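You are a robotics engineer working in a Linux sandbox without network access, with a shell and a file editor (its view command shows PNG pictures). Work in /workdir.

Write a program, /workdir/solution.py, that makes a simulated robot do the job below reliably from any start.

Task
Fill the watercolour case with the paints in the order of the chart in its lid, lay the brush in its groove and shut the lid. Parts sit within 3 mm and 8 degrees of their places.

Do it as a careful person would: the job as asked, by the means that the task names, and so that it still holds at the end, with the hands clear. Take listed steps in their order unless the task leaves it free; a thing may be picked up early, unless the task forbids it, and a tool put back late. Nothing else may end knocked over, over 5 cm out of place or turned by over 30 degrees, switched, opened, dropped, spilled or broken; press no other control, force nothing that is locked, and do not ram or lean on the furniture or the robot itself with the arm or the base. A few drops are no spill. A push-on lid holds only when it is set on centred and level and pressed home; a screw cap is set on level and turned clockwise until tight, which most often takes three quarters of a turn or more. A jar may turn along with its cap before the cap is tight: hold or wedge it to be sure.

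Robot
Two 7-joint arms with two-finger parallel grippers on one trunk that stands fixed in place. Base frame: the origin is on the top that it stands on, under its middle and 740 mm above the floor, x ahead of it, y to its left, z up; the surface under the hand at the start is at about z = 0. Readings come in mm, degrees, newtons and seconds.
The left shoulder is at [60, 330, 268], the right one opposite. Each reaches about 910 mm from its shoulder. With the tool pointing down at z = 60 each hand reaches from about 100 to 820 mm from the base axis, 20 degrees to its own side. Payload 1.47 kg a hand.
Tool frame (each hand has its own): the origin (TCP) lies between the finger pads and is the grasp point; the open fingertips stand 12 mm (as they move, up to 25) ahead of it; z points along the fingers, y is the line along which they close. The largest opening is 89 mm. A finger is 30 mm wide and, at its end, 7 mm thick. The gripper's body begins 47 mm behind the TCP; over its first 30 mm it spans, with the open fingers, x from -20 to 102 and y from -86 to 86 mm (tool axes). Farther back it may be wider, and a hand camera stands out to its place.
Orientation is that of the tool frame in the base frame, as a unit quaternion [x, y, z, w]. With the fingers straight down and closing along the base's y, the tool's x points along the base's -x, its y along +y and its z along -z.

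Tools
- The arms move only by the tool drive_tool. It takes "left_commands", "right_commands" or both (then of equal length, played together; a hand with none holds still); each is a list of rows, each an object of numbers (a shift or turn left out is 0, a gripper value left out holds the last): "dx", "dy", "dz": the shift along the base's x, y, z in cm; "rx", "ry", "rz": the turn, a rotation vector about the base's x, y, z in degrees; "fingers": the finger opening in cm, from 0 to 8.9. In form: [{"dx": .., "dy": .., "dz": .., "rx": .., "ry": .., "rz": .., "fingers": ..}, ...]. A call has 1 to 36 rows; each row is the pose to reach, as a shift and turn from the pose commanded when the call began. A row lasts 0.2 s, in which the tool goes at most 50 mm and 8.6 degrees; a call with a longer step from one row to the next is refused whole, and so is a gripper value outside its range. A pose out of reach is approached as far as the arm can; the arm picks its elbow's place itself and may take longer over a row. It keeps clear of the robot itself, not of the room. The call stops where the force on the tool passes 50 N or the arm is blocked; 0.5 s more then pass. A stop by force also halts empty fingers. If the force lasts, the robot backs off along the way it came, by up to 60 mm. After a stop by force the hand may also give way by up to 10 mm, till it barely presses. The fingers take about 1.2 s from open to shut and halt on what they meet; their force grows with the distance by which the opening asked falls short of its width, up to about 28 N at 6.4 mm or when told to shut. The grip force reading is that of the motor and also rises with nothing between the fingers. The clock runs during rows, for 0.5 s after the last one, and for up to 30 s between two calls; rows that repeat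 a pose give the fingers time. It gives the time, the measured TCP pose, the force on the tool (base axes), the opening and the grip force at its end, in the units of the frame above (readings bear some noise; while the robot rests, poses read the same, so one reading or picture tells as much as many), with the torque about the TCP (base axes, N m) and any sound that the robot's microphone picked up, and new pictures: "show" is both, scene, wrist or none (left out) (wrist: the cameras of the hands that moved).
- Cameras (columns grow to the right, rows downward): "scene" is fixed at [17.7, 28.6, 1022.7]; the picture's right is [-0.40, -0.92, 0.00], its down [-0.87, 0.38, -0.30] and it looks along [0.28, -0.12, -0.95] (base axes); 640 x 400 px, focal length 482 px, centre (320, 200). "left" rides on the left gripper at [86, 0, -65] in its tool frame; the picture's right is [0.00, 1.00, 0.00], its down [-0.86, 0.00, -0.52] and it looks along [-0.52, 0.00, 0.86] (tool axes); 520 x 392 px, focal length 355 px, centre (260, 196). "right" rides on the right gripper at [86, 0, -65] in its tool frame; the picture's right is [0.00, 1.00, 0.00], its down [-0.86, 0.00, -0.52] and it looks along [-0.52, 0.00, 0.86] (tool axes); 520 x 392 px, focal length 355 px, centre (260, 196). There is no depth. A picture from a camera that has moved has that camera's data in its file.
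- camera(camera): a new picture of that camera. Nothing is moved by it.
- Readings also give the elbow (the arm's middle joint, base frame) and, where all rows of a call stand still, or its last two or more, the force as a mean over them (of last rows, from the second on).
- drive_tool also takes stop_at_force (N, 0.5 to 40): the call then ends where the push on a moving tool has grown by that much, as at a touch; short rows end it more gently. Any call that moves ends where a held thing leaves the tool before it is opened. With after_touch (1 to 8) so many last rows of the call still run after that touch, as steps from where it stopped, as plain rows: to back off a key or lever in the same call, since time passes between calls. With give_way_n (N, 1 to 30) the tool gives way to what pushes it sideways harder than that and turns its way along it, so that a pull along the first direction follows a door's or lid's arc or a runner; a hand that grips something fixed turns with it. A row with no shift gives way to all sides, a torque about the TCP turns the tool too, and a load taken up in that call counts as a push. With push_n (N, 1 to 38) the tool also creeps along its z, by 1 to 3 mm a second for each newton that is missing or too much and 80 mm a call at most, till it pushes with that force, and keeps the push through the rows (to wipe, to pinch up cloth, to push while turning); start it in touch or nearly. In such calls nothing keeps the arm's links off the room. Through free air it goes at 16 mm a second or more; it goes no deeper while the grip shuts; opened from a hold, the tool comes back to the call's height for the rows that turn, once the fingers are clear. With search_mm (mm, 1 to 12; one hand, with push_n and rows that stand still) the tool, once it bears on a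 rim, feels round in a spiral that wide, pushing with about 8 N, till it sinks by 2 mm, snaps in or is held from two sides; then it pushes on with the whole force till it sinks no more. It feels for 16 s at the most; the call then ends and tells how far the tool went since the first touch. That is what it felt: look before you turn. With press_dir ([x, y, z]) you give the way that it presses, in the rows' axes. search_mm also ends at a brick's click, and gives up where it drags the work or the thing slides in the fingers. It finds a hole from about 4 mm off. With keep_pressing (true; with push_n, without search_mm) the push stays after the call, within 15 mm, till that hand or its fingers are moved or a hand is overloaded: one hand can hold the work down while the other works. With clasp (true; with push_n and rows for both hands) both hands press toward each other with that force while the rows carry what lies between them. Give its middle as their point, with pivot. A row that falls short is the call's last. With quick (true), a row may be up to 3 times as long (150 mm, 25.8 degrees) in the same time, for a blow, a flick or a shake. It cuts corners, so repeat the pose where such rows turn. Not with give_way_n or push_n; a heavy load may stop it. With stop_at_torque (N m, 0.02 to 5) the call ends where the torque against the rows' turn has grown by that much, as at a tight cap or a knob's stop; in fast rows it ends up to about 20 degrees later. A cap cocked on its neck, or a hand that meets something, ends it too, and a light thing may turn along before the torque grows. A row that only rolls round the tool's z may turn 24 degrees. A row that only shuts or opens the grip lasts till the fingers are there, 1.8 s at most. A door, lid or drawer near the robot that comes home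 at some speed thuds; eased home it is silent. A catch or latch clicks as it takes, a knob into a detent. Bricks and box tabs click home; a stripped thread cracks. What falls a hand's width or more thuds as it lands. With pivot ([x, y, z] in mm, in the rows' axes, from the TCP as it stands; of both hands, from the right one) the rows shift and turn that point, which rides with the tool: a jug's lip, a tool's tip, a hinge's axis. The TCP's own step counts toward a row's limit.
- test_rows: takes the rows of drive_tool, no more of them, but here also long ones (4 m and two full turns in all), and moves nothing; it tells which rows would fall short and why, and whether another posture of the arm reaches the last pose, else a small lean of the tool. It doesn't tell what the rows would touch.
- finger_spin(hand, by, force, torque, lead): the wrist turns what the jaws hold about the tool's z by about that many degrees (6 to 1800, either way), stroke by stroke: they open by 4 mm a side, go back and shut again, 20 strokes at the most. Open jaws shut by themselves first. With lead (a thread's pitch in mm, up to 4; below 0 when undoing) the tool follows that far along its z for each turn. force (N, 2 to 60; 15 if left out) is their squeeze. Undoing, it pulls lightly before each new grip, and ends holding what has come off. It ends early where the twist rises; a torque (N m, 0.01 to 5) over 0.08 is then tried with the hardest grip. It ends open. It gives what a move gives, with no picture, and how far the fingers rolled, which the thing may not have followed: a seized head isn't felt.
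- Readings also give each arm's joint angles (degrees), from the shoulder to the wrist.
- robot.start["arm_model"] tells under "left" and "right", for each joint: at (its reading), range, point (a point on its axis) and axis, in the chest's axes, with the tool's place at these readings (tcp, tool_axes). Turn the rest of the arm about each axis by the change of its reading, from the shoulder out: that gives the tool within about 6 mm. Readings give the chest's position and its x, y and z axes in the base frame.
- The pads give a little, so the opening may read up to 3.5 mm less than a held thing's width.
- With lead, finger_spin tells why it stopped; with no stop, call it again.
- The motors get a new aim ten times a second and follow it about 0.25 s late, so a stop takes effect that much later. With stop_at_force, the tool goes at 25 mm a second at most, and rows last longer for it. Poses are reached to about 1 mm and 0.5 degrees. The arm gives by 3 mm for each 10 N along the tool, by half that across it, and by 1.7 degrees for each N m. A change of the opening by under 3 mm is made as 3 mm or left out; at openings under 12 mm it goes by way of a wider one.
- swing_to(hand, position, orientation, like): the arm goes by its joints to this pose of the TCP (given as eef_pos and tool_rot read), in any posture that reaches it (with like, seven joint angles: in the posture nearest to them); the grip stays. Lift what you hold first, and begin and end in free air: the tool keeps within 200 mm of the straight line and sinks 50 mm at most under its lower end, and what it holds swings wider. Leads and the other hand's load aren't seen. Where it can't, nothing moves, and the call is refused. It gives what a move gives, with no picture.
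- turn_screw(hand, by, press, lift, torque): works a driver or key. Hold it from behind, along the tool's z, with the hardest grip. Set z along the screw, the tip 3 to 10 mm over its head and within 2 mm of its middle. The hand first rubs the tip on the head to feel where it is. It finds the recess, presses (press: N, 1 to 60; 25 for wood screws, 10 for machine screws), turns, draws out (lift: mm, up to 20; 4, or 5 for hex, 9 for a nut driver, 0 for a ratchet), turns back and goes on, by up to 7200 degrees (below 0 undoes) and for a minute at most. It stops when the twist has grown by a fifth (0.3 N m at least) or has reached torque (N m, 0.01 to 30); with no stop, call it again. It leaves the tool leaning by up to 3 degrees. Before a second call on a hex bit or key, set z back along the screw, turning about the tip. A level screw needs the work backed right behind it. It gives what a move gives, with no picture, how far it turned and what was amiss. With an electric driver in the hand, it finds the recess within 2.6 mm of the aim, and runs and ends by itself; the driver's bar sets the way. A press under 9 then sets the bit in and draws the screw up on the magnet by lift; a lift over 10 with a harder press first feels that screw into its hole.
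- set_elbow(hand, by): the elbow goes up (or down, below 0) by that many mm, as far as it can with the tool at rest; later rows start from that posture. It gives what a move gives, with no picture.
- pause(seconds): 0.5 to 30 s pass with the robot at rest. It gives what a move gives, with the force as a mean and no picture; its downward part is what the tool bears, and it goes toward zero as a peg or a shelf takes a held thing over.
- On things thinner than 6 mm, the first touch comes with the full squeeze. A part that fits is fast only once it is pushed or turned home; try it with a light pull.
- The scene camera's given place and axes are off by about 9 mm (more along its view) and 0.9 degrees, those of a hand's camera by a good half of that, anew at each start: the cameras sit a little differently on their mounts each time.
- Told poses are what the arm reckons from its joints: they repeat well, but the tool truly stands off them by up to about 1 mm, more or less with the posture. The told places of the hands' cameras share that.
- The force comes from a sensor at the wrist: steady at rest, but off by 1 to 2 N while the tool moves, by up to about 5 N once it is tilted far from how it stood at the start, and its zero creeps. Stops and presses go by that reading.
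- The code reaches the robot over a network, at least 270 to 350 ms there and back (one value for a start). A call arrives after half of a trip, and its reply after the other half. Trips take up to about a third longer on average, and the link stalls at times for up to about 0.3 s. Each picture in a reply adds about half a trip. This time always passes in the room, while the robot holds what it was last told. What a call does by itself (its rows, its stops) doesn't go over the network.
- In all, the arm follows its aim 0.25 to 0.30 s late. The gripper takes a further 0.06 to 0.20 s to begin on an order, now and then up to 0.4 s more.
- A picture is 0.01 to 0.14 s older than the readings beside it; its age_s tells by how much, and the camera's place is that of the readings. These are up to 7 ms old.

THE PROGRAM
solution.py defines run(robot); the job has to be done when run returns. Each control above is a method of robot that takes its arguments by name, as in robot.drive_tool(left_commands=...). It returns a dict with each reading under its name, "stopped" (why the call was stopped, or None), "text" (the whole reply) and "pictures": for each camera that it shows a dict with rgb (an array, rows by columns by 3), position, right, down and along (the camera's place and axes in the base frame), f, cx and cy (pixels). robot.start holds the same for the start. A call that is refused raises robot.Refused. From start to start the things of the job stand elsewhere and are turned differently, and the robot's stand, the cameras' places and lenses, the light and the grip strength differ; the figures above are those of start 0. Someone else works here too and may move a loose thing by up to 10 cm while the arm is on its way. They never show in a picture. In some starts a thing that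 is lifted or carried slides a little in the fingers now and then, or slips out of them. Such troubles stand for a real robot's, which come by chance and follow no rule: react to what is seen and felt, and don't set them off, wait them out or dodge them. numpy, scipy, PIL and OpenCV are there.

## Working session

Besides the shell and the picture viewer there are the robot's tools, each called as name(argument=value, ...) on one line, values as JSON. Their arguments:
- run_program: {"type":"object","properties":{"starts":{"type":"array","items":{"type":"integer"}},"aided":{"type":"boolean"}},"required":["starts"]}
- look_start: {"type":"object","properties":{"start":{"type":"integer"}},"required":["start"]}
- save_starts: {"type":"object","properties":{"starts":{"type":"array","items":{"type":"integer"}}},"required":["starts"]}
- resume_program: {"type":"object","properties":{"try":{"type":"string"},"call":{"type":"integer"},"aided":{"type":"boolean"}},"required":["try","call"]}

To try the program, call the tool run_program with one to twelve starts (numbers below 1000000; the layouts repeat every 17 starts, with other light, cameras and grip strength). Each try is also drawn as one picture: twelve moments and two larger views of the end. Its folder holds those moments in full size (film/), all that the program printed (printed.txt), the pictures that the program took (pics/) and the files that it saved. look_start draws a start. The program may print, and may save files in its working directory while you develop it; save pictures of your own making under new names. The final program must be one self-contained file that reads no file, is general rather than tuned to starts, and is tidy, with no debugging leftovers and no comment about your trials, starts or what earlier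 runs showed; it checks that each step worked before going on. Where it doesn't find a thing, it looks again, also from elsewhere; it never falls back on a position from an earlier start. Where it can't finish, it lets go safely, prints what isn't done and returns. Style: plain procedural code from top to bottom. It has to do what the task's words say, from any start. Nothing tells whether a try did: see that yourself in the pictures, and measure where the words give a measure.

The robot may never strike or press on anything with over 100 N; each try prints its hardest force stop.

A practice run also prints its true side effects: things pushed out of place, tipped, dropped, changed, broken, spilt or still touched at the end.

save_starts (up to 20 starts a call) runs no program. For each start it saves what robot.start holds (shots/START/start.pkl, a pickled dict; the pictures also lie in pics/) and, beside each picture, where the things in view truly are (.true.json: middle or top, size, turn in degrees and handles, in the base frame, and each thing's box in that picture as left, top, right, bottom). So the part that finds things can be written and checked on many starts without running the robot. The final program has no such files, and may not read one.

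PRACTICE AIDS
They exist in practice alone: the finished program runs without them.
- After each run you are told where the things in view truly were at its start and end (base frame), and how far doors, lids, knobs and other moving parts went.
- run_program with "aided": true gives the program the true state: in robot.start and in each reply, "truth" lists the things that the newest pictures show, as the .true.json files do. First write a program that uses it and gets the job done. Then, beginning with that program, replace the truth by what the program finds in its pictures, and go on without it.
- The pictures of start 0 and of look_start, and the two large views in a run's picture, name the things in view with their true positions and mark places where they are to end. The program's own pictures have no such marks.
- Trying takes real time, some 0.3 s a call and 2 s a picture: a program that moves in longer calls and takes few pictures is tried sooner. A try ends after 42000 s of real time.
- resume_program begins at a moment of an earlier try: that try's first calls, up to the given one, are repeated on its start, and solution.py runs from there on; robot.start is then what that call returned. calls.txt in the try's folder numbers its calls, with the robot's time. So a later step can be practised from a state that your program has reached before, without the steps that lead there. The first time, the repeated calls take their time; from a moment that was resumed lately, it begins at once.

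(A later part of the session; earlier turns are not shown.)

```bash
cd /workdir && sed -n 1000,1459p solution.py
```

```text
    looks += [(spot, way) for way in steep + slanted[:2] for spot in spots]
    for spot, (angle, *way) in looks:
        hand = hands_for(spot)[0]
        view = look_at(hand, spot, angle, *way) or look_at(hand, spot, -90, *way)
        if view:
            yield view


def survey():
    """Note where the paint for each swatch lies, and the spare paints. Gives the brush's pose if that is seen."""
    paints, brush, chart = [], None, STATE["chart"]
    for count, view in enumerate(views_round(), 1):
        for paint in spot_paints(view, STATE["case"]):
            others = [p for p in paints if apart(p["pose"], paint["pose"]) > 16]
            if all(p["worth"] < paint["worth"] for p in paints if apart(p["pose"], paint["pose"]) <= 16):
                paints = others + [paint]
        brush = brush or spot_brush(view, STATE["case"])
        gaps = np.array([[colour_gap(p["colour"], swatch) for p in paints] for swatch in chart]).reshape(len(chart), -1)
        pairs = [(k, j) for k, j in zip(*linear_sum_assignment(np.minimum(gaps, MATCH))) if gaps[k, j] < MATCH]
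        STATE["places"] = {k: paints[j]["pose"] for k, j in pairs}
        STATE["spares"] = [p for j, p in enumerate(paints) if j not in dict(pairs).values() and gaps[:, j].min() > SURE]
        if count >= 2 and sum(gaps[pair] < SURE for pair in pairs) == len(chart):
            break
    return brush


def is_another(paint, k):
    """Whether a paint is not the one for swatch k, by its colour or by the place where it lies."""
    pose, spares = paint["pose"], STATE["spares"]
    gaps = [colour_gap(paint["colour"], colour) for colour in [*STATE["chart"], *(p["colour"] for p in spares)]]
    known = [*STATE["places"].items(), *enumerate((p["pose"] for p in spares), len(WELLS))]
    seats = [compose(STATE["case"], PAINT_SEATS[j]) for j in STATE["filled"]]
    return (gaps[k] > min(MATCH, min(gaps) + 0.6)
            or any(apart(pose, seat) < 7 and pose[0][2] < seat[0][2] + 10 for seat in seats)
            or any(apart(pose, place) < (10 if is_upright(pose) else 28) and gaps[j] < gaps[k] + 1.5
                   for j, place in known))


def paint_in(view, k, expected=None):
    """The pose of the paint in this view that goes with swatch k, or None."""
    found = []
    for paint in spot_paints(view, STATE["case"], STATE["chart"][k]):
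        pose = paint["pose"]
        doubt = colour_gap(paint["colour"], STATE["chart"][k]) + (not is_upright(pose)) - min(paint["worth"], 30) / 15
        doubt += sum(1 if axis is None else 0.5 for miss, axis in STATE["misses"] if apart(pose, miss) < 12)
        if doubt < MATCH and not is_another(paint, k):
            found.append((doubt - 2 * bool(expected and apart(pose, expected) < 15), pose))
    return min(found, key=lambda item: item[0])[1] if found else None


def hunt(find, near, what, aslant=False):
    """Look round until find(view) gives a pose."""
    for view in views_round(near, aslant):
        pose = find(view)
        if pose:
            return pose
    give_up(what + " was not found")


# ---------------------------------------------------------------- the paints into their wells

def grasps_for(pose):
    """The ways to take a paint from above, the best first: which of its axes the fingers close along, and the tool's
    pose. A paint that has tipped over is best taken with the hand leaning toward its cake, so as to right it later."""
    grasps = []
    for axis in (1, 0, 2):
        if abs(pose[1][2, axis]) < 0.6:
            first = (heading(pose[1][:, axis]) + 90) % 180 - 180
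            for angle in (first, first + 180):
                to_cake = turn(Z * angle)[:, 0] @ pose[1][:, 2]
                rights = not is_upright(pose) and axis != 2 and to_cake > -0.5
                for lean in (-20, 0)[not rights:]:
                    tool = moved(pointing_down(pose[0], angle, lean), -Z * PAINT_GRIP)
                    grasps.append((not rights, axis, tool))
    return [grasp[1:] for grasp in sorted(grasps, key=lambda grasp: grasp[0])]


def like_grasp(pose, tool):
    """Of the ways to take a paint, the one nearest to that tool pose."""
    return min(grasps_for(pose), key=lambda grasp: gap_between(grasp[1], tool)[1])


def pick_paint(k, pose):
    """Take the paint for swatch k. Gives the hand and the grip; or None and its pose, if it is seen elsewhere."""
    margin = -5 if over_tray(STATE["case"], pose[0]) else 3  # there the fingers' links fit into the lid's hollow
    grasps = [(axis, tool) for axis, tool in grasps_for(pose)
              if clears_lid([tool, moved(tool, -Z * 30)], PAINT[axis] + 12, margin)]
    grasps.sort(key=lambda grasp: sum(axis == grasp[0] for miss, axis in STATE["misses"] if apart(pose, miss) < 12))
    for hand, (axis, grasp) in [(h, g) for g in grasps for h in hands_for(pose[0])]:
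        first = moved(pointing_down(pose[0] + Z * (PAINT_GRIP + 85), heading(grasp[1][:, 0])), -X * 40)
        if within_reach(hand, grasp) and travel(hand, first, 110, opening=60, show=True):
            break
    else:
        STATE["misses"].append((pose, None))
        return None, None
    views = [hand_view(hand)]
    seen = paint_in(views[0], k, pose) or pose
    if seen[1][:, 2] @ pose[1][:, 2] < 0:
        seen = turned_over(seen)
    if apart(seen, pose) > 15 or seen[1][:, 2] @ pose[1][:, 2] < 0.5:
        return None, seen
    axis, grasp = like_grasp(seen, grasp)
    move(hand, moved(grasp, -Z * 32), opening=PAINT[axis] + 12, show=True)
    views.append(hand_view(hand))
    pose = pin_down(views, STATE["chart"][k], seen)
    if not pose:
        STATE["misses"].append((seen, None))
        return None, paint_in(views[1], k)
    if pose[1][:, 2] @ seen[1][:, 2] < 0:
        return None, pose
    axis, grasp = like_grasp(pose, grasp)
    move(hand, moved(grasp, -Z * 14))
    if feel_to(hand, grasp, 5) < 3.5 and grip_shut(hand, PAINT[axis]):
        return hand, grip_on(hand, pose, axis)
    STATE["misses"].append((pose, axis))
    grip_open(hand, PAINT[axis] + 12)
    lift(hand, 45)
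    return None, None


def swing_of(grip):
    """How far the hand must lean for the paint in it to be upright."""
    up = grip[1][:, 2]
    return (np.degrees(np.arctan2(up[0], -up[2])) + 135) % 360 - 135 if abs(up[1]) < 0.5 else 0.0


def fits_well(grip):
    """Whether a paint held like this can go into a well: by its ends, about upright, and in the fingers' middle."""
    return abs(grip[1][1, 1]) > 0.9 and abs(swing_of(grip)) < 18 and abs(grip[0][0]) < 2.5


def measure_grip(view, swatch, grip):
    """Where the held paint sits between the fingers, or None; it may have slid or swung since it was taken."""
    tool, best = view["tool"], (0.85, None)
    for slides, swings in (([0], [0]), ([0, 3, -3, 6, -6], [0]), (np.arange(-8, 8.1, 2), np.arange(-50, 51, 10))):
        guesses = [compose(tool, nudge(grip, np.array([x, 0, z, 0, swing, 0])))
                   for x in slides for z in slides for swing in swings]
        for pose in sorted(guesses, key=lambda pose: -likeness(view, pose, swatch))[:6]:
            for _ in range(2):
                pose, share, count = fit_pose([view], paint_edges(swatch, "held"), pose, [3, 0.5, 3, 0.2, 8, 0.3],
                                              (5, 3, 2), tool[1], halo=0.05)
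            if share > best[0] and count > 45 and likeness(view, pose, swatch) > 0.05:
                best = share, relative(tool, pose)
            if best[0] > 0.97:
                return best[1]
    return best[1]


def set_down(hand, lean):
    """Put what the hand holds on a bare place, with the hand leaning that far, and away from the walls."""
    near = STATE["case"][0] + [0, 240 * SIDE[hand], 0]
    view, way_back = look_at(hand, near, distance=240), []
    if view and holds(hand):
        angles = np.array([70, 45, 95]) * SIDE[hand] if lean > 15 else (-90, 90)
        for spot, angle in [(spot * [1, 1, 0] + Z * 3, angle) for spot in bare_spots(view, near) for angle in angles]:
            half, full = (moved(pointing_down(spot, angle, part * lean), -Z * PAINT_GRIP) for part in (0.5, 1))
            if within_reach(hand, half, MOST_FOLD - 6) and clears_lid([full], 44, 15):
                if not travel(hand, raised(half, 50), 130):
                    continue
                way_back = [raised(half, 60), pointing_down(spot + Z * 100, angle)]
                move(hand, raised(full, 35), stop_at_force=10)
                feel_to(hand, full, 3)
                break
    if holds(hand) and tool_now(hand)[0][2] > 60:
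        feel_to(hand, at_height(STATE[hand]["aim"], 20), 3, stride=5)
    grip_open(hand, opening_now(hand) + 14)
    back = moved(STATE[hand]["aim"], -Z * 25)
    move(hand, back, raised(back, 25), *way_back)


def off_seat(view, case, k):
    """The pose, relative to its seat, in which a view shows the paint for swatch k; None if it is not about there."""
    seat, edges_of = compose(case, PAINT_SEATS[k]), paint_edges(STATE["chart"][k], "seated")
    pose, share, _ = fit_pose([view], edges_of, seat, [3, 3, 0.3, 0.5, 0.5, 4], (5, 3, 2))
    return relative(seat, pose) if share > 0.7 else None


def paint_sits(looks, k):
    """Whether the looks show the paint for swatch k down in its well."""
    gaps = []
    for view, case in looks:
        off = off_seat(view, case, k)
        if not off or np.linalg.norm(off[0]) > 2 or np.linalg.norm(turn_of(off[1])) > 5:
            return False
        gaps.append(colour_gap(colour_of(view, compose(compose(case, PAINT_SEATS[k]), off)), STATE["chart"][k]))
    return min(gaps) < MATCH


def lower_into_well(hand, target, search):
    """Lower the held paint till it bears. Gives how far above the well's bottom that is."""
    move(hand, raised(target, 9))
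    feel_to(hand, raised(target, -2.5), 5, stride=1.5)
    if search and holds(hand) and 2 < tool_now(hand)[0][2] - target[0][2] < 8:
        drive(hand, [STATE[hand]["aim"]] * 2, [None] * 2, push_n=4, search_mm=2, press_dir=[0, 0, -1])
    return tool_now(hand)[0][2] - target[0][2]


def place_paint(hand, k, grip):
    """Set the held paint into well k. True if it is seen to sit there; else it is put down, or it has fallen."""
    swatch = STATE["chart"][k]
    if grip[1][0, 0] < 0:
        grip = flipped(grip)
    if not within_reach(hand, tool_for(compose(STATE["case"], PAINT_SEATS[k]), grip)):
        grip = flipped(grip)
    for attempt in range(7):
        if not fits_well(grip):
            break
        over = raised(tool_for(compose(STATE["case"], PAINT_SEATS[k]), grip), 19)
        if not travel(hand, over, 82, show=True) or not holds(hand):
            break
        view = hand_view(hand)
        measured, case = measure_grip(view, swatch, grip), track_case(view)
        if not measured:
            break
        grip = measured
        if not case:
            view_case(hand)
            continue
        target = tool_for(compose(case, PAINT_SEATS[k]), grip)
        if apart(target, over) > 8 or not fits_well(grip):
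            continue
        height = lower_into_well(hand, target, attempt >= 2)
        if height > 8:
            break
        if height < 2:
            grip_open(hand, 38)
            lift(hand, 45, show=True)
            view = hand_view(hand)
            STATE["filled"].add(k)
            if paint_sits([(view, track_case(view) or case)], k) or paint_sits(look_over_tray(hand), k):
                return True
            STATE["filled"].discard(k)
            return False
    if holds(hand):
        set_down(hand, np.clip(swing_of(grip), -20, 50))
    return False


def fill_well(k):
    pose, STATE["misses"] = STATE["places"].pop(k, None), []
    near = compose(STATE["case"], PAINT_SEATS[k])[0]
    for _ in range(14):
        pose = pose or hunt(lambda view: paint_in(view, k), near, "paint %d" % (k + 1), aslant=True)
        hand, result = pick_paint(k, pose)
        if not hand:
            near, pose = pose[0], result
        elif place_paint(hand, k, result):
            return
        else:
            near, pose, STATE["misses"] = to_base(tool_now(hand), Z * 45), None, []
    give_up("paint %d could not be set in" % (k + 1))


# ---------------------------------------------------------------- the brush into its groove

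def brush_grasp(pose, end, slide, roll):
    """The tool pose for the brush with the camera over that end, the hand slid along it and rolled about it."""
    hold = to_base(pose, X * (BRUSH_HOLD_X[end] + slide))
    tool = pointing_down(hold, heading(pose[1][:, 0]) + 180 * (end == "butt"))
    return moved((tool[0], tool[1] @ turn(X * roll)), -Z * BRUSH_GRIP)


def pick_brush(pose):
    """Take the brush by its handle. Gives the hand and the grip; or None and its pose, if that is known.

    Where a finger has met something, the next try is at another place on the handle and with less of an opening.
    """
    seat, misses = compose(STATE["case"], BRUSH_SEAT), len(STATE["misses"])
    slide, opening = (0, 0, -25, 20, -40)[misses % 5], 18 if misses else 26
    for hand, style in [(hand, (end, slide, roll)) for hand in hands_for(pose[0]) for end in ("tip", "butt")
                        for roll in (0, 7, -7, 14, -14, 22, -22)]:
        grasp = brush_grasp(pose, *style)
        if (within_reach(hand, grasp, MOST_FOLD - 2) and within_reach(hand, brush_grasp(seat, *style[:2], 0))
                and travel(hand, moved(grasp, (15, 30 * np.sign(grasp[1][0, 1]), -110)), 130, 70, show=True)):
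            break
    else:
        return None, None
    views = [hand_view(hand)]
    seen = spot_brush(views[0], STATE["case"]) or pose
    if apart(seen, pose) > 15 or gap_between(brush_grasp(seen, *style), grasp)[1] > 15:
        return None, seen
    move(hand, moved(brush_grasp(seen, *style), (10, 0, -45)), opening=60, show=True)
    views.append(hand_view(hand))
    pose, share, _ = fit_pose(views, brush_edges, seen, [5, 5, 10, 1e-3, 4, 3], (14, 8, 4, 2), seen[1], halo=1.0)
    if share < 0.55:
        return None, None
    grasp = brush_grasp(pose, *style)
    move(hand, moved(grasp, -Z * 16), opening=opening)
    if feel_to(hand, grasp, 5) < 6 and grip_shut(hand, 2 * BRUSH_RADIUS):
        return hand, grip_on(hand, pose, 1)
    STATE["misses"].append((pose, 1))
    grip_open(hand, opening)
    lift(hand, 45)
    return None, pose


def measure_brush(view, grip):
    """Where the held brush sits between the fingers. A slight swing is passed over: the groove levels it."""
    tool, best = view["tool"], (0.35, grip)
    starts = [(x, z, 0) for z in (0, 3) for x in (0, 4, -4, 8, -8)] + [(0, 0, a) for a in (10, -10, 18, -18, 28, -28)]
    for x, z, swing in starts:
        guess = compose(tool, compose(([x, 0, BRUSH_GRIP + z], turn(Y * swing)), (grip[0] - Z * BRUSH_GRIP, grip[1])))
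        spread = [6, 0.5, 1.0, 1e-3, 3, 0.3] if swing else [6, 0.5, 2.0, 1e-3, 0.5, 0.3]
        pose, share, _ = fit_pose([view], brush_edges, guess, spread, (20, 12, 6, 3, 2), tool[1], halo=1.0)
        fitted = relative(tool, pose)
        if not swing or gap_between(fitted, grip)[1] > 8:
            best = max(best, (share - 0.12 * bool(swing) - 0.005 * np.hypot(x, z), fitted), key=lambda fit: fit[0])
    return best[1]


def brush_sits(looks):
    """Whether the looks show the brush down in its groove."""
    for view, case in looks:
        seat = compose(case, BRUSH_SEAT)
        pose, share, _ = fit_pose([view], brush_edges, seat, [5, 3, 0.3, 1e-3, 0.3, 2], (8, 4, 2), seat[1], halo=1.0)
        x, y, _ = to_local(seat, pose[0])
        if share < 0.5 or abs(x) > 2.9 or abs(y) > 1.7 or gap_between(seat, pose)[1] > 2:
            return False
    return True


def place_brush(hand, grip):
    """Lay the held brush into its groove. True if it was let go there."""
    for _ in range(4):
        over = raised(tool_for(compose(STATE["case"], BRUSH_SEAT), grip), 22)
        if not travel(hand, over, 135, show=True) or not holds(hand):
            break
        view = hand_view(hand)
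        grip, case = measure_brush(view, grip), track_case(view)
        if not case:
            view_case(hand)
            continue
        slides = [off[0][0] for k in STATE["filled"] for off in [off_seat(view, case, k)] if off]
        target = tool_for(compose(moved(case, X * np.median(slides or 0)), BRUSH_SEAT), grip)
        if apart(target, over) < 6 and gap_between(target, over)[1] < 4:
            move(hand, raised(target, 10))
            feel_to(hand, target, 3, stride=1.5)
            lift(hand, 0.7)
            grip_open(hand, 19)
            lift(hand, 45)
            STATE["brush_laid"] = True
            return True
    if holds(hand):
        set_down(hand, 0)
    return False


def lay_brush(pose):
    near, STATE["misses"] = STATE["case"][0], []
    for _ in range(12):
        pose = pose or hunt(lambda view: spot_brush(view, STATE["case"]), near, "the brush")
        hand, result = pick_brush(pose)
        if not hand:
            near, pose = pose[0], result
        elif place_brush(hand, result):
            return
        else:
            near, pose, STATE["misses"] = tool_now(hand)[0], None, []
    give_up("the brush could not be laid in")


def check_tray(hand):
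    """Look at the filled tray from two sides, and set right whatever does not sit in its place."""
    for _ in range(3):
        looks = look_over_tray(hand)
        amiss = [k for k in range(len(WELLS)) if not paint_sits(looks, k)]
        STATE["brush_laid"] = brush_sits(looks)
        if not amiss and STATE["brush_laid"]:
            return
        STATE["filled"] -= set(amiss)
        for k in amiss:
            fill_well(k)
        if not STATE["brush_laid"]:
            lay_brush(None)
    give_up("not everything sits in its place")


# ---------------------------------------------------------------- the lid

def astride_lid(case, angle):
    """The tool pose and opening with one finger under the lid's free edge and the other loosely behind it.

    The edge is taken toward the robot's middle, where the wrist has most room between the shoulders.
    """
    aside = np.clip(to_local(case, case[0] * [1, 0, 1])[0], -55, 55)
    lean = np.clip(90 - angle, -15, 35)
    slant = np.radians(abs(90 - angle - lean))
    opening = LID_THICKNESS / np.cos(slant) + 12 * np.tan(slant) + 9
    axes = case[1] @ turn(X * lean) @ POINT_DOWN
    edge = to_base(lid_pose(case, angle), (aside, -LID_LENGTH - 1, 0))
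    slack, depth = np.interp(angle, [40, 90], [0.5, 4]), np.interp(angle, [10, 60], [10, 14])
    return (edge - axes @ [0, opening / 2 - slack, tip_reach(opening) - depth], axes), opening


def ease_lid_down(hand):
    """Draw the lid forward, lower it on a finger till that meets the tray, then slip the finger out."""
    arc, openings = zip(*[astride_lid(STATE["case"], angle) for angle in np.linspace(LID_OPEN, 9, 36)])
    ways = [way for way in (arc, [flipped(pose) for pose in arc]) if all(within_reach(hand, p) for p in way[::7])]
    if not ways or not travel(hand, moved(ways[0][0], -Z * 35), 170, opening=openings[0] + 10):
        return
    if feel_to(hand, ways[0][0], 4, opening=openings[0] + 6) < 4:
        outward = ways[0][-1][1].T @ arc[-1][1][:, 1]
        drive(hand, ways[0], openings, stop_at_force=20)
        feel_to(hand, raised(STATE[hand]["aim"], -6), 2.5, stride=0.7)
        move(hand, moved(STATE[hand]["aim"], 13 * outward), stride=0.5)
    back = moved(STATE[hand]["aim"], -Z * 40)
    move(hand, back, raised(back, 25))


def press_lid(hand):
    """Press on the lid's top. True if it stands at the height of a shut lid."""
    top = pointing_down(to_base(STATE["case"], (0, -28, LID_TOP + tip_reach(20))), lengthwise(hand))
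    if not any(travel(hand, raised(top, 30), 100, opening=20) for _ in range(3)):
        return False
    feel_to(hand, raised(top, -5), 8, stride=2.5)
    height = tool_now(hand)[0][2] - top[0][2]
    lift(hand, 60)
    return abs(height) < 2.5


def shut_lid(first_hand):
    for hand in (first_hand, first_hand, OTHER[first_hand]):
        ease_lid_down(hand)
        if press_lid(hand):
            return
        view_case(hand)
    give_up("the lid would not shut")


# ---------------------------------------------------------------- the job

def left_to_do():
    things = ["paint %d" % (k + 1) for k in range(len(WELLS)) if k not in STATE["filled"]]
    return ", ".join(things + ["the brush"] * (not STATE["brush_laid"]) + ["the lid"])


def run(robot):
    STATE.clear()
    STATE.update(robot=robot, reply=robot.start, chest=np.array(robot.start["chest position"], float),
                 filled=set(), brush_laid=False)
    for hand in HANDS:
        arm = {name: np.array(value, float) for name, value in robot.start["arm_model"][hand].items()}
        STATE[hand] = {"arm": arm, "mount": MOUNT, "white": np.ones(3, np.float32), "aim": tool_now(hand),
                       "parked": True, "load": None}
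    try:
        search_case("left")
        STATE["chart"] = np.mean([study_case(hand) for hand in HANDS], 0)
        brush = survey()
        for k in range(len(WELLS)):
            fill_well(k)
        lay_brush(brush)
        far_hand = "left" if STATE["case"][0][1] < 0 else "right"  # the nearer arm cannot fold up enough
        check_tray(far_hand)
        shut_lid(far_hand)
    except Exception as trouble:
        print("Stopped: %s. Not done: %s." % (trouble, left_to_do()))
    for hand in HANDS:
        if holds(hand):
            set_down(hand, 0)
        park(hand)
```

run_program(starts=[119,120,121,122,123,204,205,206,207,208,5001,77777])

```text
start 119: the program ran to its end; ended at 452 s after 204 calls; force stops 0; side effects: none; picture: runs/038_start119/film.png
truly, at the start (base frame, mm): watercolour case middle [301.0, -115.0, 17.0], turned -87.0 degrees; yellow paint block middle [292.0, 181.0, 17.0], turned -84.0 degrees; orange paint block middle [325.0, -336.0, 17.0], turned -101.0 degrees; red paint block middle [387.0, 146.0, 17.0], turned -76.0 degrees; purple paint block middle [391.0, -426.0, 17.0], turned -92.0 degrees; blue paint block middle [381.0, 206.0, 17.0], turned -85.0 degrees; green paint block middle [286.0, 106.0, 17.0], turned -102.0 degrees; brown paint block middle [394.0, -306.0, 17.0], turned -76.0 degrees; travel brush middle [255.0, -368.0, 23.0], turned -90.0 degrees; watercolour case lid middle [382.0, -110.0, 68.0], turned to 112.0 degrees (shut 0.0, open 112.0); leaflet middle [607.0, -99.0, 133.0], turned -90.0 degrees; pink paint block middle [381.0, 87.0, 17.0], turned -93.0 degrees; teal paint block middle [399.0, -364.0, 17.0], turned -82.0 degrees; black craft board middle [340.0, -366.0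, 11.0], turned -89.0 degrees; black craft board middle [336.0, -113.0, 5.0], turned -87.0 degrees; black craft board middle [342.0, 146.0, 5.0], turned -90.0 degrees
truly, at the end (base frame, mm): watercolour case middle [301.0, -115.0, 17.0], turned -87.0 degrees; yellow paint block middle [308.0, -36.0, 27.0], turned -87.0 degrees; orange paint block middle [309.0, -63.0, 27.0], turned -86.0 degrees; red paint block middle [310.0, -88.0, 27.0], turned -87.0 degrees; purple paint block middle [312.0, -114.0, 27.0], turned -87.0 degrees; blue paint block middle [314.0, -140.0, 27.0], turned -87.0 degrees; green paint block middle [315.0, -166.0, 27.0], turned -87.0 degrees; brown paint block middle [316.0, -192.0, 27.0], turned -87.0 degrees; travel brush middle [270.0, -117.0, 25.0], turned -87.0 degrees; teal paint block middle [399.0, -364.0, 17.0], turned -82.0 degrees; black craft board middle [342.0, 146.0, 5.0], turned -90.0 degrees; black craft board middle [340.0, -366.0, 11.0], turned -89.0 degrees; pink paint block middle [381.0, 87.0, 17.0], turned -93.0 degrees; watercolour case lid middle [301.0, -115.0, 37.0], turned to -0.0 degrees (shut 0.0, open 112.0); black craft board middle [336.0, -113.0, 5.0], turned -87.0 degrees; leaflet middle [607.0, -99.0, 133.0], turned -90.0 degrees
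truly, parts that move: watercolour case lid turns from 0 (shut) to 112 (open) degrees: 112 at the start, -0 to 112 on the way, -0 at the end

start 120: the program ran to its end; ended at 388 s after 185 calls; force stops 0; side effects: none; picture: runs/038_start120/film.png
truly, at the start (base frame, mm): watercolour case middle [305.0, -115.0, 17.0], turned -83.0 degrees; yellow paint block middle [295.0, 187.0, 17.0], turned -83.0 degrees; orange paint block middle [326.0, -314.0, 17.0], turned -102.0 degrees; red paint block middle [391.0, 153.0, 17.0], turned -75.0 degrees; purple paint block middle [391.0, -405.0, 17.0], turned -93.0 degrees; blue paint block middle [385.0, 213.0, 17.0], turned -84.0 degrees; green paint block middle [291.0, 112.0, 17.0], turned -101.0 degrees; brown paint block middle [396.0, -285.0, 17.0], turned -76.0 degrees; travel brush middle [255.0, -344.0, 23.0], turned -91.0 degrees; watercolour case lid middle [385.0, -106.0, 68.0], turned to 112.0 degrees (shut 0.0, open 112.0); black craft board middle [339.0, -111.0, 5.0], turned -83.0 degrees; leaflet middle [607.0, -99.0, 133.0], turned -90.0 degrees; pink paint block middle [386.0, 94.0, 17.0], turned -92.0 degrees; teal paint block middle [400.0, -343.0, 17.0], turned -83.0 degrees; black craft board middle [341.0, -344.0, 11.0], turned -90.0 degrees; black craft board middle [346.0, 152.0, 5.0], turned -89.0 degrees
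truly, at the end (base frame, mm): watercolour case middle [305.0, -115.0, 17.0], turned -83.0 degrees; yellow paint block middle [307.0, -37.0, 27.0], turned -84.0 degrees; orange paint block middle [310.0, -62.0, 27.0], turned -84.0 degrees; red paint block middle [313.0, -88.0, 27.0], turned -84.0 degrees; purple paint block middle [316.0, -114.0, 27.0], turned -83.0 degrees; blue paint block middle [319.0, -140.0, 27.0], turned -83.0 degrees; green paint block middle [322.0, -166.0, 27.0], turned -83.0 degrees; brown paint block middle [325.0, -191.0, 27.0], turned -83.0 degrees; travel brush middle [274.0, -119.0, 25.0], turned -83.0 degrees; black craft board middle [346.0, 152.0, 5.0], turned -89.0 degrees; teal paint block middle [400.0, -343.0, 17.0], turned -83.0 degrees; pink paint block middle [386.0, 94.0, 17.0], turned -92.0 degrees; black craft board middle [341.0, -344.0, 11.0], turned -90.0 degrees; watercolour case lid middle [305.0, -115.0, 37.0], turned to -0.0 degrees (shut 0.0, open 112.0); black craft board middle [339.0, -111.0, 5.0], turned -83.0 degrees; leaflet middle [607.0, -99.0, 133.0], turned -90.0 degrees
truly, parts that move: watercolour case lid turns from 0 (shut) to 112 (open) degrees: 112 at the start, -0 to 112 on the way, -0 at the end

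start 121: the program ran to its end; ended at 418 s after 197 calls; force stops 0; side effects: none; picture: runs/038_start121/film.png
truly, at the start (base frame, mm): watercolour case middle [315.0, -112.0, 17.0], turned -77.0 degrees; yellow paint block middle [291.0, 195.0, 17.0], turned -85.0 degrees; orange paint block middle [329.0, -333.0, 17.0], turned -102.0 degrees; red paint block middle [385.0, 158.0, 17.0], turned -77.0 degrees; purple paint block middle [394.0, -424.0, 17.0], turned -93.0 degrees; blue paint block middle [381.0, 218.0, 17.0], turned -86.0 degrees; green paint block middle [284.0, 120.0, 17.0], turned -103.0 degrees; brown paint block middle [399.0, -305.0, 17.0], turned -77.0 degrees; travel brush middle [258.0, -363.0, 23.0], turned -91.0 degrees; watercolour case lid middle [394.0, -94.0, 68.0], turned to 112.0 degrees (shut 0.0, open 112.0); leaflet middle [607.0, -99.0, 133.0], turned -90.0 degrees; black craft board middle [349.0, -104.0, 5.0], turned -77.0 degrees; pink paint block middle [378.0, 99.0, 17.0], turned -94.0 degrees; teal paint block middle [403.0, -363.0, 17.0], turned -83.0 degrees; black craft board middle [344.0, -364.0, 11.0], turned -90.0 degrees; black craft board middle [340.0, 159.0, 5.0], turned -91.0 degrees
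truly, at the end (base frame, mm): watercolour case middle [315.0, -112.0, 17.0], turned -77.0 degrees; yellow paint block middle [308.0, -34.0, 27.0], turned -77.0 degrees; orange paint block middle [314.0, -59.0, 27.0], turned -77.0 degrees; red paint block middle [320.0, -85.0, 27.0], turned -77.0 degrees; purple paint block middle [326.0, -110.0, 27.0], turned -77.0 degrees; blue paint block middle [332.0, -135.0, 27.0], turned -77.0 degrees; green paint block middle [338.0, -160.0, 27.0], turned -77.0 degrees; brown paint block middle [344.0, -185.0, 27.0], turned -77.0 degrees; travel brush middle [285.0, -120.0, 25.0], turned -77.0 degrees; teal paint block middle [403.0, -363.0, 17.0], turned -83.0 degrees; black craft board middle [340.0, 159.0, 5.0], turned -91.0 degrees; black craft board middle [344.0, -364.0, 11.0], turned -90.0 degrees; pink paint block middle [378.0, 99.0, 17.0], turned -94.0 degrees; watercolour case lid middle [315.0, -112.0, 37.0], turned to -0.0 degrees (shut 0.0, open 112.0); black craft board middle [349.0, -104.0, 5.0], turned -77.0 degrees; leaflet middle [607.0, -99.0, 133.0], turned -90.0 degrees
truly, parts that move: watercolour case lid turns from 0 (shut) to 112 (open) degrees: 112 at the start, -0 to 112 on the way, -0 at the end

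start 122: the program ran to its end; ended at 405 s after 186 calls; force stops 0; side effects: none; picture: runs/038_start122/film.png
truly, at the start (base frame, mm): watercolour case middle [307.0, -99.0, 17.0], turned -90.0 degrees; yellow paint block middle [289.0, 182.0, 17.0], turned -86.0 degrees; orange paint block middle [330.0, -333.0, 17.0], turned -100.0 degrees; red paint block middle [382.0, 144.0, 17.0], turned -77.0 degrees; purple paint block middle [399.0, -421.0, 17.0], turned -90.0 degrees; blue paint block middle [379.0, 204.0, 17.0], turned -86.0 degrees; green paint block middle [281.0, 107.0, 17.0], turned -104.0 degrees; brown paint block middle [398.0, -301.0, 17.0], turned -74.0 degrees; travel brush middle [261.0, -367.0, 23.0], turned -88.0 degrees; watercolour case lid middle [388.0, -99.0, 68.0], turned to 112.0 degrees (shut 0.0, open 112.0); leaflet middle [607.0, -99.0, 133.0], turned -90.0 degrees; black craft board middle [342.0, -99.0, 5.0], turned -90.0 degrees; pink paint block middle [375.0, 85.0, 17.0], turned -94.0 degrees; teal paint block middle [405.0, -359.0, 17.0], turned -81.0 degrees; black craft board middle [337.0, 145.0, 5.0], turned -92.0 degrees; black craft board middle [346.0, -363.0, 11.0], turned -87.0 degrees
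truly, at the end (base frame, mm): watercolour case middle [307.0, -99.0, 17.0], turned -90.0 degrees; yellow paint block middle [319.0, -21.0, 27.0], turned -90.0 degrees; orange paint block middle [318.0, -47.0, 27.0], turned -90.0 degrees; red paint block middle [319.0, -73.0, 27.0], turned -90.0 degrees; purple paint block middle [319.0, -99.0, 27.0], turned -90.0 degrees; blue paint block middle [319.0, -125.0, 27.0], turned -90.0 degrees; green paint block middle [319.0, -151.0, 27.0], turned -90.0 degrees; brown paint block middle [319.0, -177.0, 27.0], turned -89.0 degrees; travel brush middle [276.0, -100.0, 25.0], turned -90.0 degrees; teal paint block middle [405.0, -359.0, 17.0], turned -81.0 degrees; black craft board middle [346.0, -363.0, 11.0], turned -87.0 degrees; black craft board middle [337.0, 145.0, 5.0], turned -92.0 degrees; pink paint block middle [375.0, 85.0, 17.0], turned -94.0 degrees; watercolour case lid middle [307.0, -99.0, 37.0], turned to -0.0 degrees (shut 0.0, open 112.0); black craft board middle [342.0, -99.0, 5.0], turned -90.0 degrees; leaflet middle [607.0, -99.0, 133.0], turned -90.0 degrees
truly, parts that move: watercolour case lid turns from 0 (shut) to 112 (open) degrees: 112 at the start, -0 to 112 on the way, -0 at the end

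start 123: the program ran to its end; ended at 396 s after 182 calls; force stops 0; side effects: none; picture: runs/038_start123/film.png
truly, at the start (base frame, mm): watercolour case middle [307.0, -99.0, 17.0], turned -90.0 degrees; yellow paint block middle [292.0, 181.0, 17.0], turned -84.0 degrees; orange paint block middle [327.0, -324.0, 17.0], turned -110.0 degrees; red paint block middle [387.0, 146.0, 17.0], turned -76.0 degrees; purple paint block middle [380.0, -423.0, 17.0], turned -101.0 degrees; blue paint block middle [381.0, 206.0, 17.0], turned -85.0 degrees; green paint block middle [286.0, 106.0, 17.0], turned -102.0 degrees; brown paint block middle [400.0, -305.0, 17.0], turned -84.0 degrees; travel brush middle [253.0, -345.0, 23.0], turned -98.0 degrees; watercolour case lid middle [388.0, -99.0, 68.0], turned to 112.0 degrees (shut 0.0, open 112.0); leaflet middle [607.0, -99.0, 133.0], turned -90.0 degrees; pink paint block middle [381.0, 87.0, 17.0], turned -93.0 degrees; black craft board middle [342.0, -99.0, 5.0], turned -90.0 degrees; black craft board middle [342.0, 146.0, 5.0], turned -90.0 degrees; teal paint block middle [396.0, -363.0, 17.0], turned -91.0 degrees; black craft board middle [338.0, -356.0, 11.0], turned -97.0 degrees
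truly, at the end (base frame, mm): watercolour case middle [307.0, -99.0, 17.0], turned -90.0 degrees; yellow paint block middle [318.0, -21.0, 27.0], turned -89.0 degrees; orange paint block middle [318.0, -47.0, 27.0], turned -90.0 degrees; red paint block middle [318.0, -73.0, 27.0], turned -92.0 degrees; purple paint block middle [318.0, -99.0, 27.0], turned -90.0 degrees; blue paint block middle [318.0, -125.0, 27.0], turned -90.0 degrees; green paint block middle [318.0, -151.0, 27.0], turned -90.0 degrees; brown paint block middle [318.0, -177.0, 27.0], turned -90.0 degrees; travel brush middle [276.0, -99.0, 25.0], turned -90.0 degrees; teal paint block middle [396.0, -363.0, 17.0], turned -91.0 degrees; black craft board middle [338.0, -356.0, 11.0], turned -97.0 degrees; black craft board middle [342.0, 146.0, 5.0], turned -90.0 degrees; pink paint block middle [381.0, 87.0, 17.0], turned -93.0 degrees; watercolour case lid middle [307.0, -99.0, 37.0], turned to -0.0 degrees (shut 0.0, open 112.0); black craft board middle [342.0, -99.0, 5.0], turned -90.0 degrees; leaflet middle [607.0, -99.0, 133.0], turned -90.0 degrees
truly, parts that move: watercolour case lid turns from 0 (shut) to 112 (open) degrees: 112 at the start, -0 to 112 on the way, -0 at the end

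start 204: the program ran to its end; ended at 392 s after 181 calls; force stops 0; side effects: none; picture: runs/038_start204/film.png
truly, at the start (base frame, mm): watercolour case middle [301.0, -115.0, 17.0], turned -87.0 degrees; yellow paint block middle [292.0, 181.0, 17.0], turned -84.0 degrees; orange paint block middle [325.0, -336.0, 17.0], turned -101.0 degrees; red paint block middle [387.0, 146.0, 17.0], turned -76.0 degrees; purple paint block middle [391.0, -426.0, 17.0], turned -92.0 degrees; blue paint block middle [381.0, 206.0, 17.0], turned -85.0 degrees; green paint block middle [286.0, 106.0, 17.0], turned -102.0 degrees; brown paint block middle [394.0, -306.0, 17.0], turned -76.0 degrees; travel brush middle [255.0, -368.0, 23.0], turned -90.0 degrees; watercolour case lid middle [382.0, -110.0, 68.0], turned to 112.0 degrees (shut 0.0, open 112.0); leaflet middle [607.0, -99.0, 133.0], turned -90.0 degrees; pink paint block middle [381.0, 87.0, 17.0], turned -93.0 degrees; black craft board middle [336.0, -113.0, 5.0], turned -87.0 degrees; teal paint block middle [399.0, -364.0, 17.0], turned -82.0 degrees; black craft board middle [340.0, -366.0, 11.0], turned -89.0 degrees; black craft board middle [342.0, 146.0, 5.0], turned -90.0 degrees
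truly, at the end (base frame, mm): watercolour case middle [301.0, -115.0, 17.0], turned -87.0 degrees; yellow paint block middle [308.0, -37.0, 27.0], turned -87.0 degrees; orange paint block middle [309.0, -63.0, 27.0], turned -87.0 degrees; red paint block middle [311.0, -89.0, 27.0], turned -87.0 degrees; purple paint block middle [312.0, -114.0, 27.0], turned -87.0 degrees; blue paint block middle [313.0, -141.0, 27.0], turned -87.0 degrees; green paint block middle [315.0, -166.0, 27.0], turned -87.0 degrees; brown paint block middle [316.0, -192.0, 27.0], turned -87.0 degrees; travel brush middle [270.0, -117.0, 25.0], turned -87.0 degrees; teal paint block middle [399.0, -364.0, 17.0], turned -82.0 degrees; black craft board middle [342.0, 146.0, 5.0], turned -90.0 degrees; black craft board middle [340.0, -366.0, 11.0], turned -89.0 degrees; pink paint block middle [381.0, 87.0, 17.0], turned -93.0 degrees; watercolour case lid middle [301.0, -115.0, 37.0], turned to -0.0 degrees (shut 0.0, open 112.0); black craft board middle [336.0, -113.0, 5.0], turned -87.0 degrees; leaflet middle [607.0, -99.0, 133.0], turned -90.0 degrees
truly, parts that move: watercolour case lid turns from 0 (shut) to 112 (open) degrees: 112 at the start, -0 to 112 on the way, -0 at the end

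start 205: the program ran to its end; ended at 398 s after 186 calls; force stops 0; side effects: none; picture: runs/038_start205/film.png
truly, at the start (base frame, mm): watercolour case middle [305.0, -115.0, 17.0], turned -83.0 degrees; yellow paint block middle [295.0, 187.0, 17.0], turned -83.0 degrees; orange paint block middle [326.0, -314.0, 17.0], turned -102.0 degrees; red paint block middle [391.0, 153.0, 17.0], turned -75.0 degrees; purple paint block middle [391.0, -405.0, 17.0], turned -93.0 degrees; blue paint block middle [385.0, 213.0, 17.0], turned -84.0 degrees; green paint block middle [291.0, 112.0, 17.0], turned -101.0 degrees; brown paint block middle [396.0, -285.0, 17.0], turned -76.0 degrees; travel brush middle [255.0, -344.0, 23.0], turned -91.0 degrees; black craft board middle [341.0, -344.0, 11.0], turned -90.0 degrees; teal paint block middle [400.0, -343.0, 17.0], turned -83.0 degrees; watercolour case lid middle [385.0, -106.0, 68.0], turned to 112.0 degrees (shut 0.0, open 112.0); leaflet middle [607.0, -99.0, 133.0], turned -90.0 degrees; pink paint block middle [386.0, 94.0, 17.0], turned -92.0 degrees; black craft board middle [339.0, -111.0, 5.0], turned -83.0 degrees; black craft board middle [346.0, 152.0, 5.0], turned -89.0 degrees
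truly, at the end (base frame, mm): watercolour case middle [305.0, -115.0, 17.0], turned -83.0 degrees; yellow paint block middle [307.0, -36.0, 27.0], turned -83.0 degrees; orange paint block middle [310.0, -62.0, 27.0], turned -83.0 degrees; red paint block middle [313.0, -88.0, 27.0], turned -84.0 degrees; purple paint block middle [316.0, -113.0, 27.0], turned -83.0 degrees; blue paint block middle [319.0, -140.0, 27.0], turned -83.0 degrees; green paint block middle [322.0, -165.0, 27.0], turned -84.0 degrees; brown paint block middle [325.0, -191.0, 27.0], turned -83.0 degrees; travel brush middle [274.0, -119.0, 25.0], turned -83.0 degrees; black craft board middle [346.0, 152.0, 5.0], turned -89.0 degrees; teal paint block middle [400.0, -343.0, 17.0], turned -83.0 degrees; pink paint block middle [386.0, 94.0, 17.0], turned -92.0 degrees; black craft board middle [341.0, -344.0, 11.0], turned -90.0 degrees; watercolour case lid middle [305.0, -115.0, 37.0], turned to -0.0 degrees (shut 0.0, open 112.0); black craft board middle [339.0, -111.0, 5.0], turned -83.0 degrees; leaflet middle [607.0, -99.0, 133.0], turned -90.0 degrees
truly, parts that move: watercolour case lid turns from 0 (shut) to 112 (open) degrees: 112 at the start, -0 to 112 on the way, -0 at the end

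start 206: the program ran to its end; ended at 402 s after 192 calls; force stops 0; side effects: none; picture: runs/038_start206/film.png
truly, at the start (base frame, mm): watercolour case middle [315.0, -112.0, 17.0], turned -77.0 degrees; yellow paint block middle [291.0, 195.0, 17.0], turned -85.0 degrees; orange paint block middle [329.0, -333.0, 17.0], turned -102.0 degrees; red paint block middle [385.0, 158.0, 17.0], turned -77.0 degrees; purple paint block middle [394.0, -424.0, 17.0], turned -93.0 degrees; blue paint block middle [381.0, 218.0, 17.0], turned -86.0 degrees; green paint block middle [284.0, 120.0, 17.0], turned -103.0 degrees; brown paint block middle [399.0, -305.0, 17.0], turned -77.0 degrees; travel brush middle [258.0, -363.0, 23.0], turned -91.0 degrees; watercolour case lid middle [394.0, -94.0, 68.0], turned to 112.0 degrees (shut 0.0, open 112.0); leaflet middle [607.0, -99.0, 133.0], turned -90.0 degrees; teal paint block middle [403.0, -363.0, 17.0], turned -83.0 degrees; black craft board middle [344.0, -364.0, 11.0], turned -90.0 degrees; pink paint block middle [378.0, 99.0, 17.0], turned -94.0 degrees; black craft board middle [349.0, -104.0, 5.0], turned -77.0 degrees; black craft board middle [340.0, 159.0, 5.0], turned -91.0 degrees
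truly, at the end (base frame, mm): watercolour case middle [315.0, -112.0, 17.0], turned -77.0 degrees; yellow paint block middle [308.0, -34.0, 27.0], turned -77.0 degrees; orange paint block middle [314.0, -59.0, 27.0], turned -77.0 degrees; red paint block middle [320.0, -84.0, 27.0], turned -77.0 degrees; purple paint block middle [326.0, -110.0, 27.0], turned -77.0 degrees; blue paint block middle [332.0, -135.0, 27.0], turned -77.0 degrees; green paint block middle [337.0, -160.0, 27.0], turned -77.0 degrees; brown paint block middle [344.0, -186.0, 27.0], turned -77.0 degrees; travel brush middle [286.0, -119.0, 25.0], turned -77.0 degrees; teal paint block middle [403.0, -363.0, 17.0], turned -83.0 degrees; black craft board middle [340.0, 159.0, 5.0], turned -91.0 degrees; black craft board middle [344.0, -364.0, 11.0], turned -90.0 degrees; pink paint block middle [378.0, 99.0, 17.0], turned -94.0 degrees; watercolour case lid middle [315.0, -112.0, 37.0], turned to -0.0 degrees (shut 0.0, open 112.0); black craft board middle [349.0, -104.0, 5.0], turned -77.0 degrees; leaflet middle [607.0, -99.0, 133.0], turned -90.0 degrees
truly, parts that move: watercolour case lid turns from 0 (shut) to 112 (open) degrees: 112 at the start, -0 to 112 on the way, -0 at the end

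start 207: the program ran to its end; ended at 405 s after 191 calls; force stops 0; side effects: none; picture: runs/038_start207/film.png
truly, at the start (base frame, mm): watercolour case middle [307.0, -99.0, 17.0], turned -90.0 degrees; yellow paint block middle [289.0, 182.0, 17.0], turned -86.0 degrees; orange paint block middle [330.0, -333.0, 17.0], turned -100.0 degrees; red paint block middle [382.0, 144.0, 17.0], turned -77.0 degrees; purple paint block middle [399.0, -421.0, 17.0], turned -90.0 degrees; blue paint block middle [379.0, 204.0, 17.0], turned -86.0 degrees; green paint block middle [281.0, 107.0, 17.0], turned -104.0 degrees; brown paint block middle [398.0, -301.0, 17.0], turned -74.0 degrees; travel brush middle [261.0, -367.0, 23.0], turned -88.0 degrees; watercolour case lid middle [388.0, -99.0, 68.0], turned to 112.0 degrees (shut 0.0, open 112.0); teal paint block middle [405.0, -359.0, 17.0], turned -81.0 degrees; black craft board middle [346.0, -363.0, 11.0], turned -87.0 degrees; leaflet middle [607.0, -99.0, 133.0], turned -90.0 degrees; black craft board middle [342.0, -99.0, 5.0], turned -90.0 degrees; pink paint block middle [375.0, 85.0, 17.0], turned -94.0 degrees; black craft board middle [337.0, 145.0, 5.0], turned -92.0 degrees
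truly, at the end (base frame, mm): watercolour case middle [307.0, -99.0, 17.0], turned -90.0 degrees; yellow paint block middle [319.0, -21.0, 27.0], turned -90.0 degrees; orange paint block middle [318.0, -47.0, 27.0], turned -90.0 degrees; red paint block middle [319.0, -73.0, 27.0], turned -90.0 degrees; purple paint block middle [318.0, -99.0, 27.0], turned -91.0 degrees; blue paint block middle [318.0, -125.0, 27.0], turned -90.0 degrees; green paint block middle [318.0, -151.0, 27.0], turned -90.0 degrees; brown paint block middle [318.0, -177.0, 27.0], turned -90.0 degrees; travel brush middle [276.0, -99.0, 25.0], turned -90.0 degrees; teal paint block middle [405.0, -359.0, 17.0], turned -81.0 degrees; black craft board middle [346.0, -363.0, 11.0], turned -87.0 degrees; black craft board middle [337.0, 145.0, 5.0], turned -92.0 degrees; pink paint block middle [375.0, 85.0, 17.0], turned -94.0 degrees; watercolour case lid middle [307.0, -99.0, 37.0], turned to -0.0 degrees (shut 0.0, open 112.0); black craft board middle [342.0, -99.0, 5.0], turned -90.0 degrees; leaflet middle [607.0, -99.0, 133.0], turned -90.0 degrees
truly, parts that move: watercolour case lid turns from 0 (shut) to 112 (open) degrees: 112 at the start, -0 to 112 on the way, -0 at the end

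start 208: the program ran to its end; ended at 390 s after 177 calls; force stops 0; side effects: none; picture: runs/038_start208/film.png
truly, at the start (base frame, mm): watercolour case middle [307.0, -99.0, 17.0], turned -90.0 degrees; orange paint block middle [327.0, -324.0, 17.0], turned -110.0 degrees; red paint block middle [387.0, 146.0, 17.0], turned -76.0 degrees; purple paint block middle [380.0, -423.0, 17.0], turned -101.0 degrees; blue paint block middle [381.0, 206.0, 17.0], turned -85.0 degrees; brown paint block middle [400.0, -305.0, 17.0], turned -84.0 degrees; travel brush middle [253.0, -345.0, 23.0], turned -98.0 degrees; watercolour case lid middle [388.0, -99.0, 68.0], turned to 112.0 degrees (shut 0.0, open 112.0); leaflet middle [607.0, -99.0, 133.0], turned -90.0 degrees; pink paint block middle [381.0, 87.0, 17.0], turned -93.0 degrees; black craft board middle [342.0, -99.0, 5.0], turned -90.0 degrees; teal paint block middle [396.0, -363.0, 17.0], turned -91.0 degrees; black craft board middle [338.0, -356.0, 11.0], turned -97.0 degrees; black craft board middle [342.0, 146.0, 5.0], turned -90.0 degrees
truly, at the end (base frame, mm): watercolour case middle [307.0, -99.0, 17.0], turned -90.0 degrees; yellow paint block middle [319.0, -21.0, 27.0], turned -90.0 degrees; orange paint block middle [318.0, -47.0, 27.0], turned -90.0 degrees; red paint block middle [318.0, -73.0, 27.0], turned -90.0 degrees; purple paint block middle [318.0, -99.0, 27.0], turned -90.0 degrees; blue paint block middle [318.0, -125.0, 27.0], turned -90.0 degrees; green paint block middle [318.0, -151.0, 27.0], turned -90.0 degrees; brown paint block middle [318.0, -177.0, 27.0], turned -90.0 degrees; travel brush middle [277.0, -100.0, 25.0], turned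 -90.0 degrees; teal paint block middle [396.0, -363.0, 17.0], turned -91.0 degrees; black craft board middle [338.0, -356.0, 11.0], turned -97.0 degrees; black craft board middle [342.0, 146.0, 5.0], turned -90.0 degrees; pink paint block middle [381.0, 87.0, 17.0], turned -93.0 degrees; watercolour case lid middle [307.0, -99.0, 37.0], turned to -0.0 degrees (shut 0.0, open 112.0); black craft board middle [342.0, -99.0, 5.0], turned -90.0 degrees; leaflet middle [607.0, -99.0, 133.0], turned -90.0 degrees
truly, parts that move: watercolour case lid turns from 0 (shut) to 112 (open) degrees: 112 at the start, -0 to 112 on the way, -0 at the end

start 5001: the program ran to its end; ended at 402 s after 194 calls; force stops 0; side effects: none; picture: runs/038_start5001/film.png
truly, at the start (base frame, mm): watercolour case middle [307.0, -99.0, 17.0], turned -90.0 degrees; yellow paint block middle [289.0, 182.0, 17.0], turned -86.0 degrees; orange paint block middle [330.0, -333.0, 17.0], turned -100.0 degrees; red paint block middle [382.0, 144.0, 17.0], turned -77.0 degrees; purple paint block middle [399.0, -421.0, 17.0], turned -90.0 degrees; blue paint block middle [379.0, 204.0, 17.0], turned -86.0 degrees; green paint block middle [281.0, 107.0, 17.0], turned -104.0 degrees; brown paint block middle [398.0, -301.0, 17.0], turned -74.0 degrees; travel brush middle [261.0, -367.0, 23.0], turned -88.0 degrees; watercolour case lid middle [388.0, -99.0, 68.0], turned to 112.0 degrees (shut 0.0, open 112.0); leaflet middle [607.0, -99.0, 133.0], turned -90.0 degrees; black craft board middle [346.0, -363.0, 11.0], turned -87.0 degrees; teal paint block middle [405.0, -359.0, 17.0], turned -81.0 degrees; pink paint block middle [375.0, 85.0, 17.0],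 turned -94.0 degrees; black craft board middle [342.0, -99.0, 5.0], turned -90.0 degrees; black craft board middle [337.0, 145.0, 5.0], turned -92.0 degrees
truly, at the end (base frame, mm): watercolour case middle [307.0, -99.0, 17.0], turned -90.0 degrees; yellow paint block middle [318.0, -21.0, 27.0], turned -90.0 degrees; orange paint block middle [319.0, -47.0, 27.0], turned -90.0 degrees; red paint block middle [319.0, -73.0, 27.0], turned -90.0 degrees; purple paint block middle [318.0, -99.0, 27.0], turned -90.0 degrees; blue paint block middle [319.0, -125.0, 27.0], turned -90.0 degrees; green paint block middle [318.0, -151.0, 27.0], turned -90.0 degrees; brown paint block middle [318.0, -177.0, 27.0], turned -90.0 degrees; travel brush middle [276.0, -100.0, 25.0], turned -90.0 degrees; teal paint block middle [405.0, -359.0, 17.0], turned -81.0 degrees; black craft board middle [346.0, -363.0, 11.0], turned -87.0 degrees; black craft board middle [337.0, 145.0, 5.0], turned -92.0 degrees; pink paint block middle [375.0, 85.0, 17.0], turned -94.0 degrees; watercolour case lid middle [307.0, -99.0, 37.0], turned to -0.0 degrees (shut 0.0, open 112.0); black craft board middle [342.0, -99.0, 5.0], turned -90.0 degrees; leaflet middle [607.0, -99.0, 133.0], turned -90.0 degrees
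truly, parts that move: watercolour case lid turns from 0 (shut) to 112 (open) degrees: 112 at the start, -0 to 112 on the way, -0 at the end

start 77777: the program ran to its end; ended at 418 s after 196 calls; force stops 0; side effects: none; picture: runs/038_start77777/film.png
truly, at the start (base frame, mm): watercolour case middle [315.0, -112.0, 17.0], turned -77.0 degrees; yellow paint block middle [291.0, 195.0, 17.0], turned -85.0 degrees; orange paint block middle [329.0, -333.0, 17.0], turned -102.0 degrees; red paint block middle [385.0, 158.0, 17.0], turned -77.0 degrees; purple paint block middle [394.0, -424.0, 17.0], turned -93.0 degrees; blue paint block middle [381.0, 218.0, 17.0], turned -86.0 degrees; green paint block middle [284.0, 120.0, 17.0], turned -103.0 degrees; brown paint block middle [399.0, -305.0, 17.0], turned -77.0 degrees; travel brush middle [258.0, -363.0, 23.0], turned -91.0 degrees; watercolour case lid middle [394.0, -94.0, 68.0], turned to 112.0 degrees (shut 0.0, open 112.0); leaflet middle [607.0, -99.0, 133.0], turned -90.0 degrees; black craft board middle [349.0, -104.0, 5.0], turned -77.0 degrees; teal paint block middle [403.0, -363.0, 17.0], turned -83.0 degrees; pink paint block middle [378.0, 99.0, 17.0], turned -94.0 degrees; black craft board middle [344.0, -364.0, 11.0], turned -90.0 degrees; black craft board middle [340.0, 159.0, 5.0], turned -91.0 degrees
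truly, at the end (base frame, mm): watercolour case middle [315.0, -112.0, 17.0], turned -77.0 degrees; yellow paint block middle [308.0, -34.0, 27.0], turned -77.0 degrees; orange paint block middle [314.0, -59.0, 27.0], turned -77.0 degrees; red paint block middle [320.0, -84.0, 27.0], turned -77.0 degrees; purple paint block middle [326.0, -110.0, 27.0], turned -77.0 degrees; blue paint block middle [332.0, -135.0, 27.0], turned -77.0 degrees; green paint block middle [337.0, -160.0, 27.0], turned -77.0 degrees; brown paint block middle [343.0, -185.0, 27.0], turned -77.0 degrees; travel brush middle [285.0, -120.0, 25.0], turned -76.0 degrees; teal paint block middle [403.0, -363.0, 17.0], turned -83.0 degrees; black craft board middle [340.0, 159.0, 5.0], turned -91.0 degrees; black craft board middle [344.0, -364.0, 11.0], turned -90.0 degrees; pink paint block middle [378.0, 99.0, 17.0], turned -94.0 degrees; watercolour case lid middle [315.0, -112.0, 37.0], turned to -0.0 degrees (shut 0.0, open 112.0); black craft board middle [349.0, -104.0, 5.0], turned -77.0 degrees; leaflet middle [607.0, -99.0, 133.0], turned -90.0 degrees
truly, parts that move: watercolour case lid turns from 0 (shut) to 112 (open) degrees: 112 at the start, -0 to 112 on the way, -0 at the end
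```

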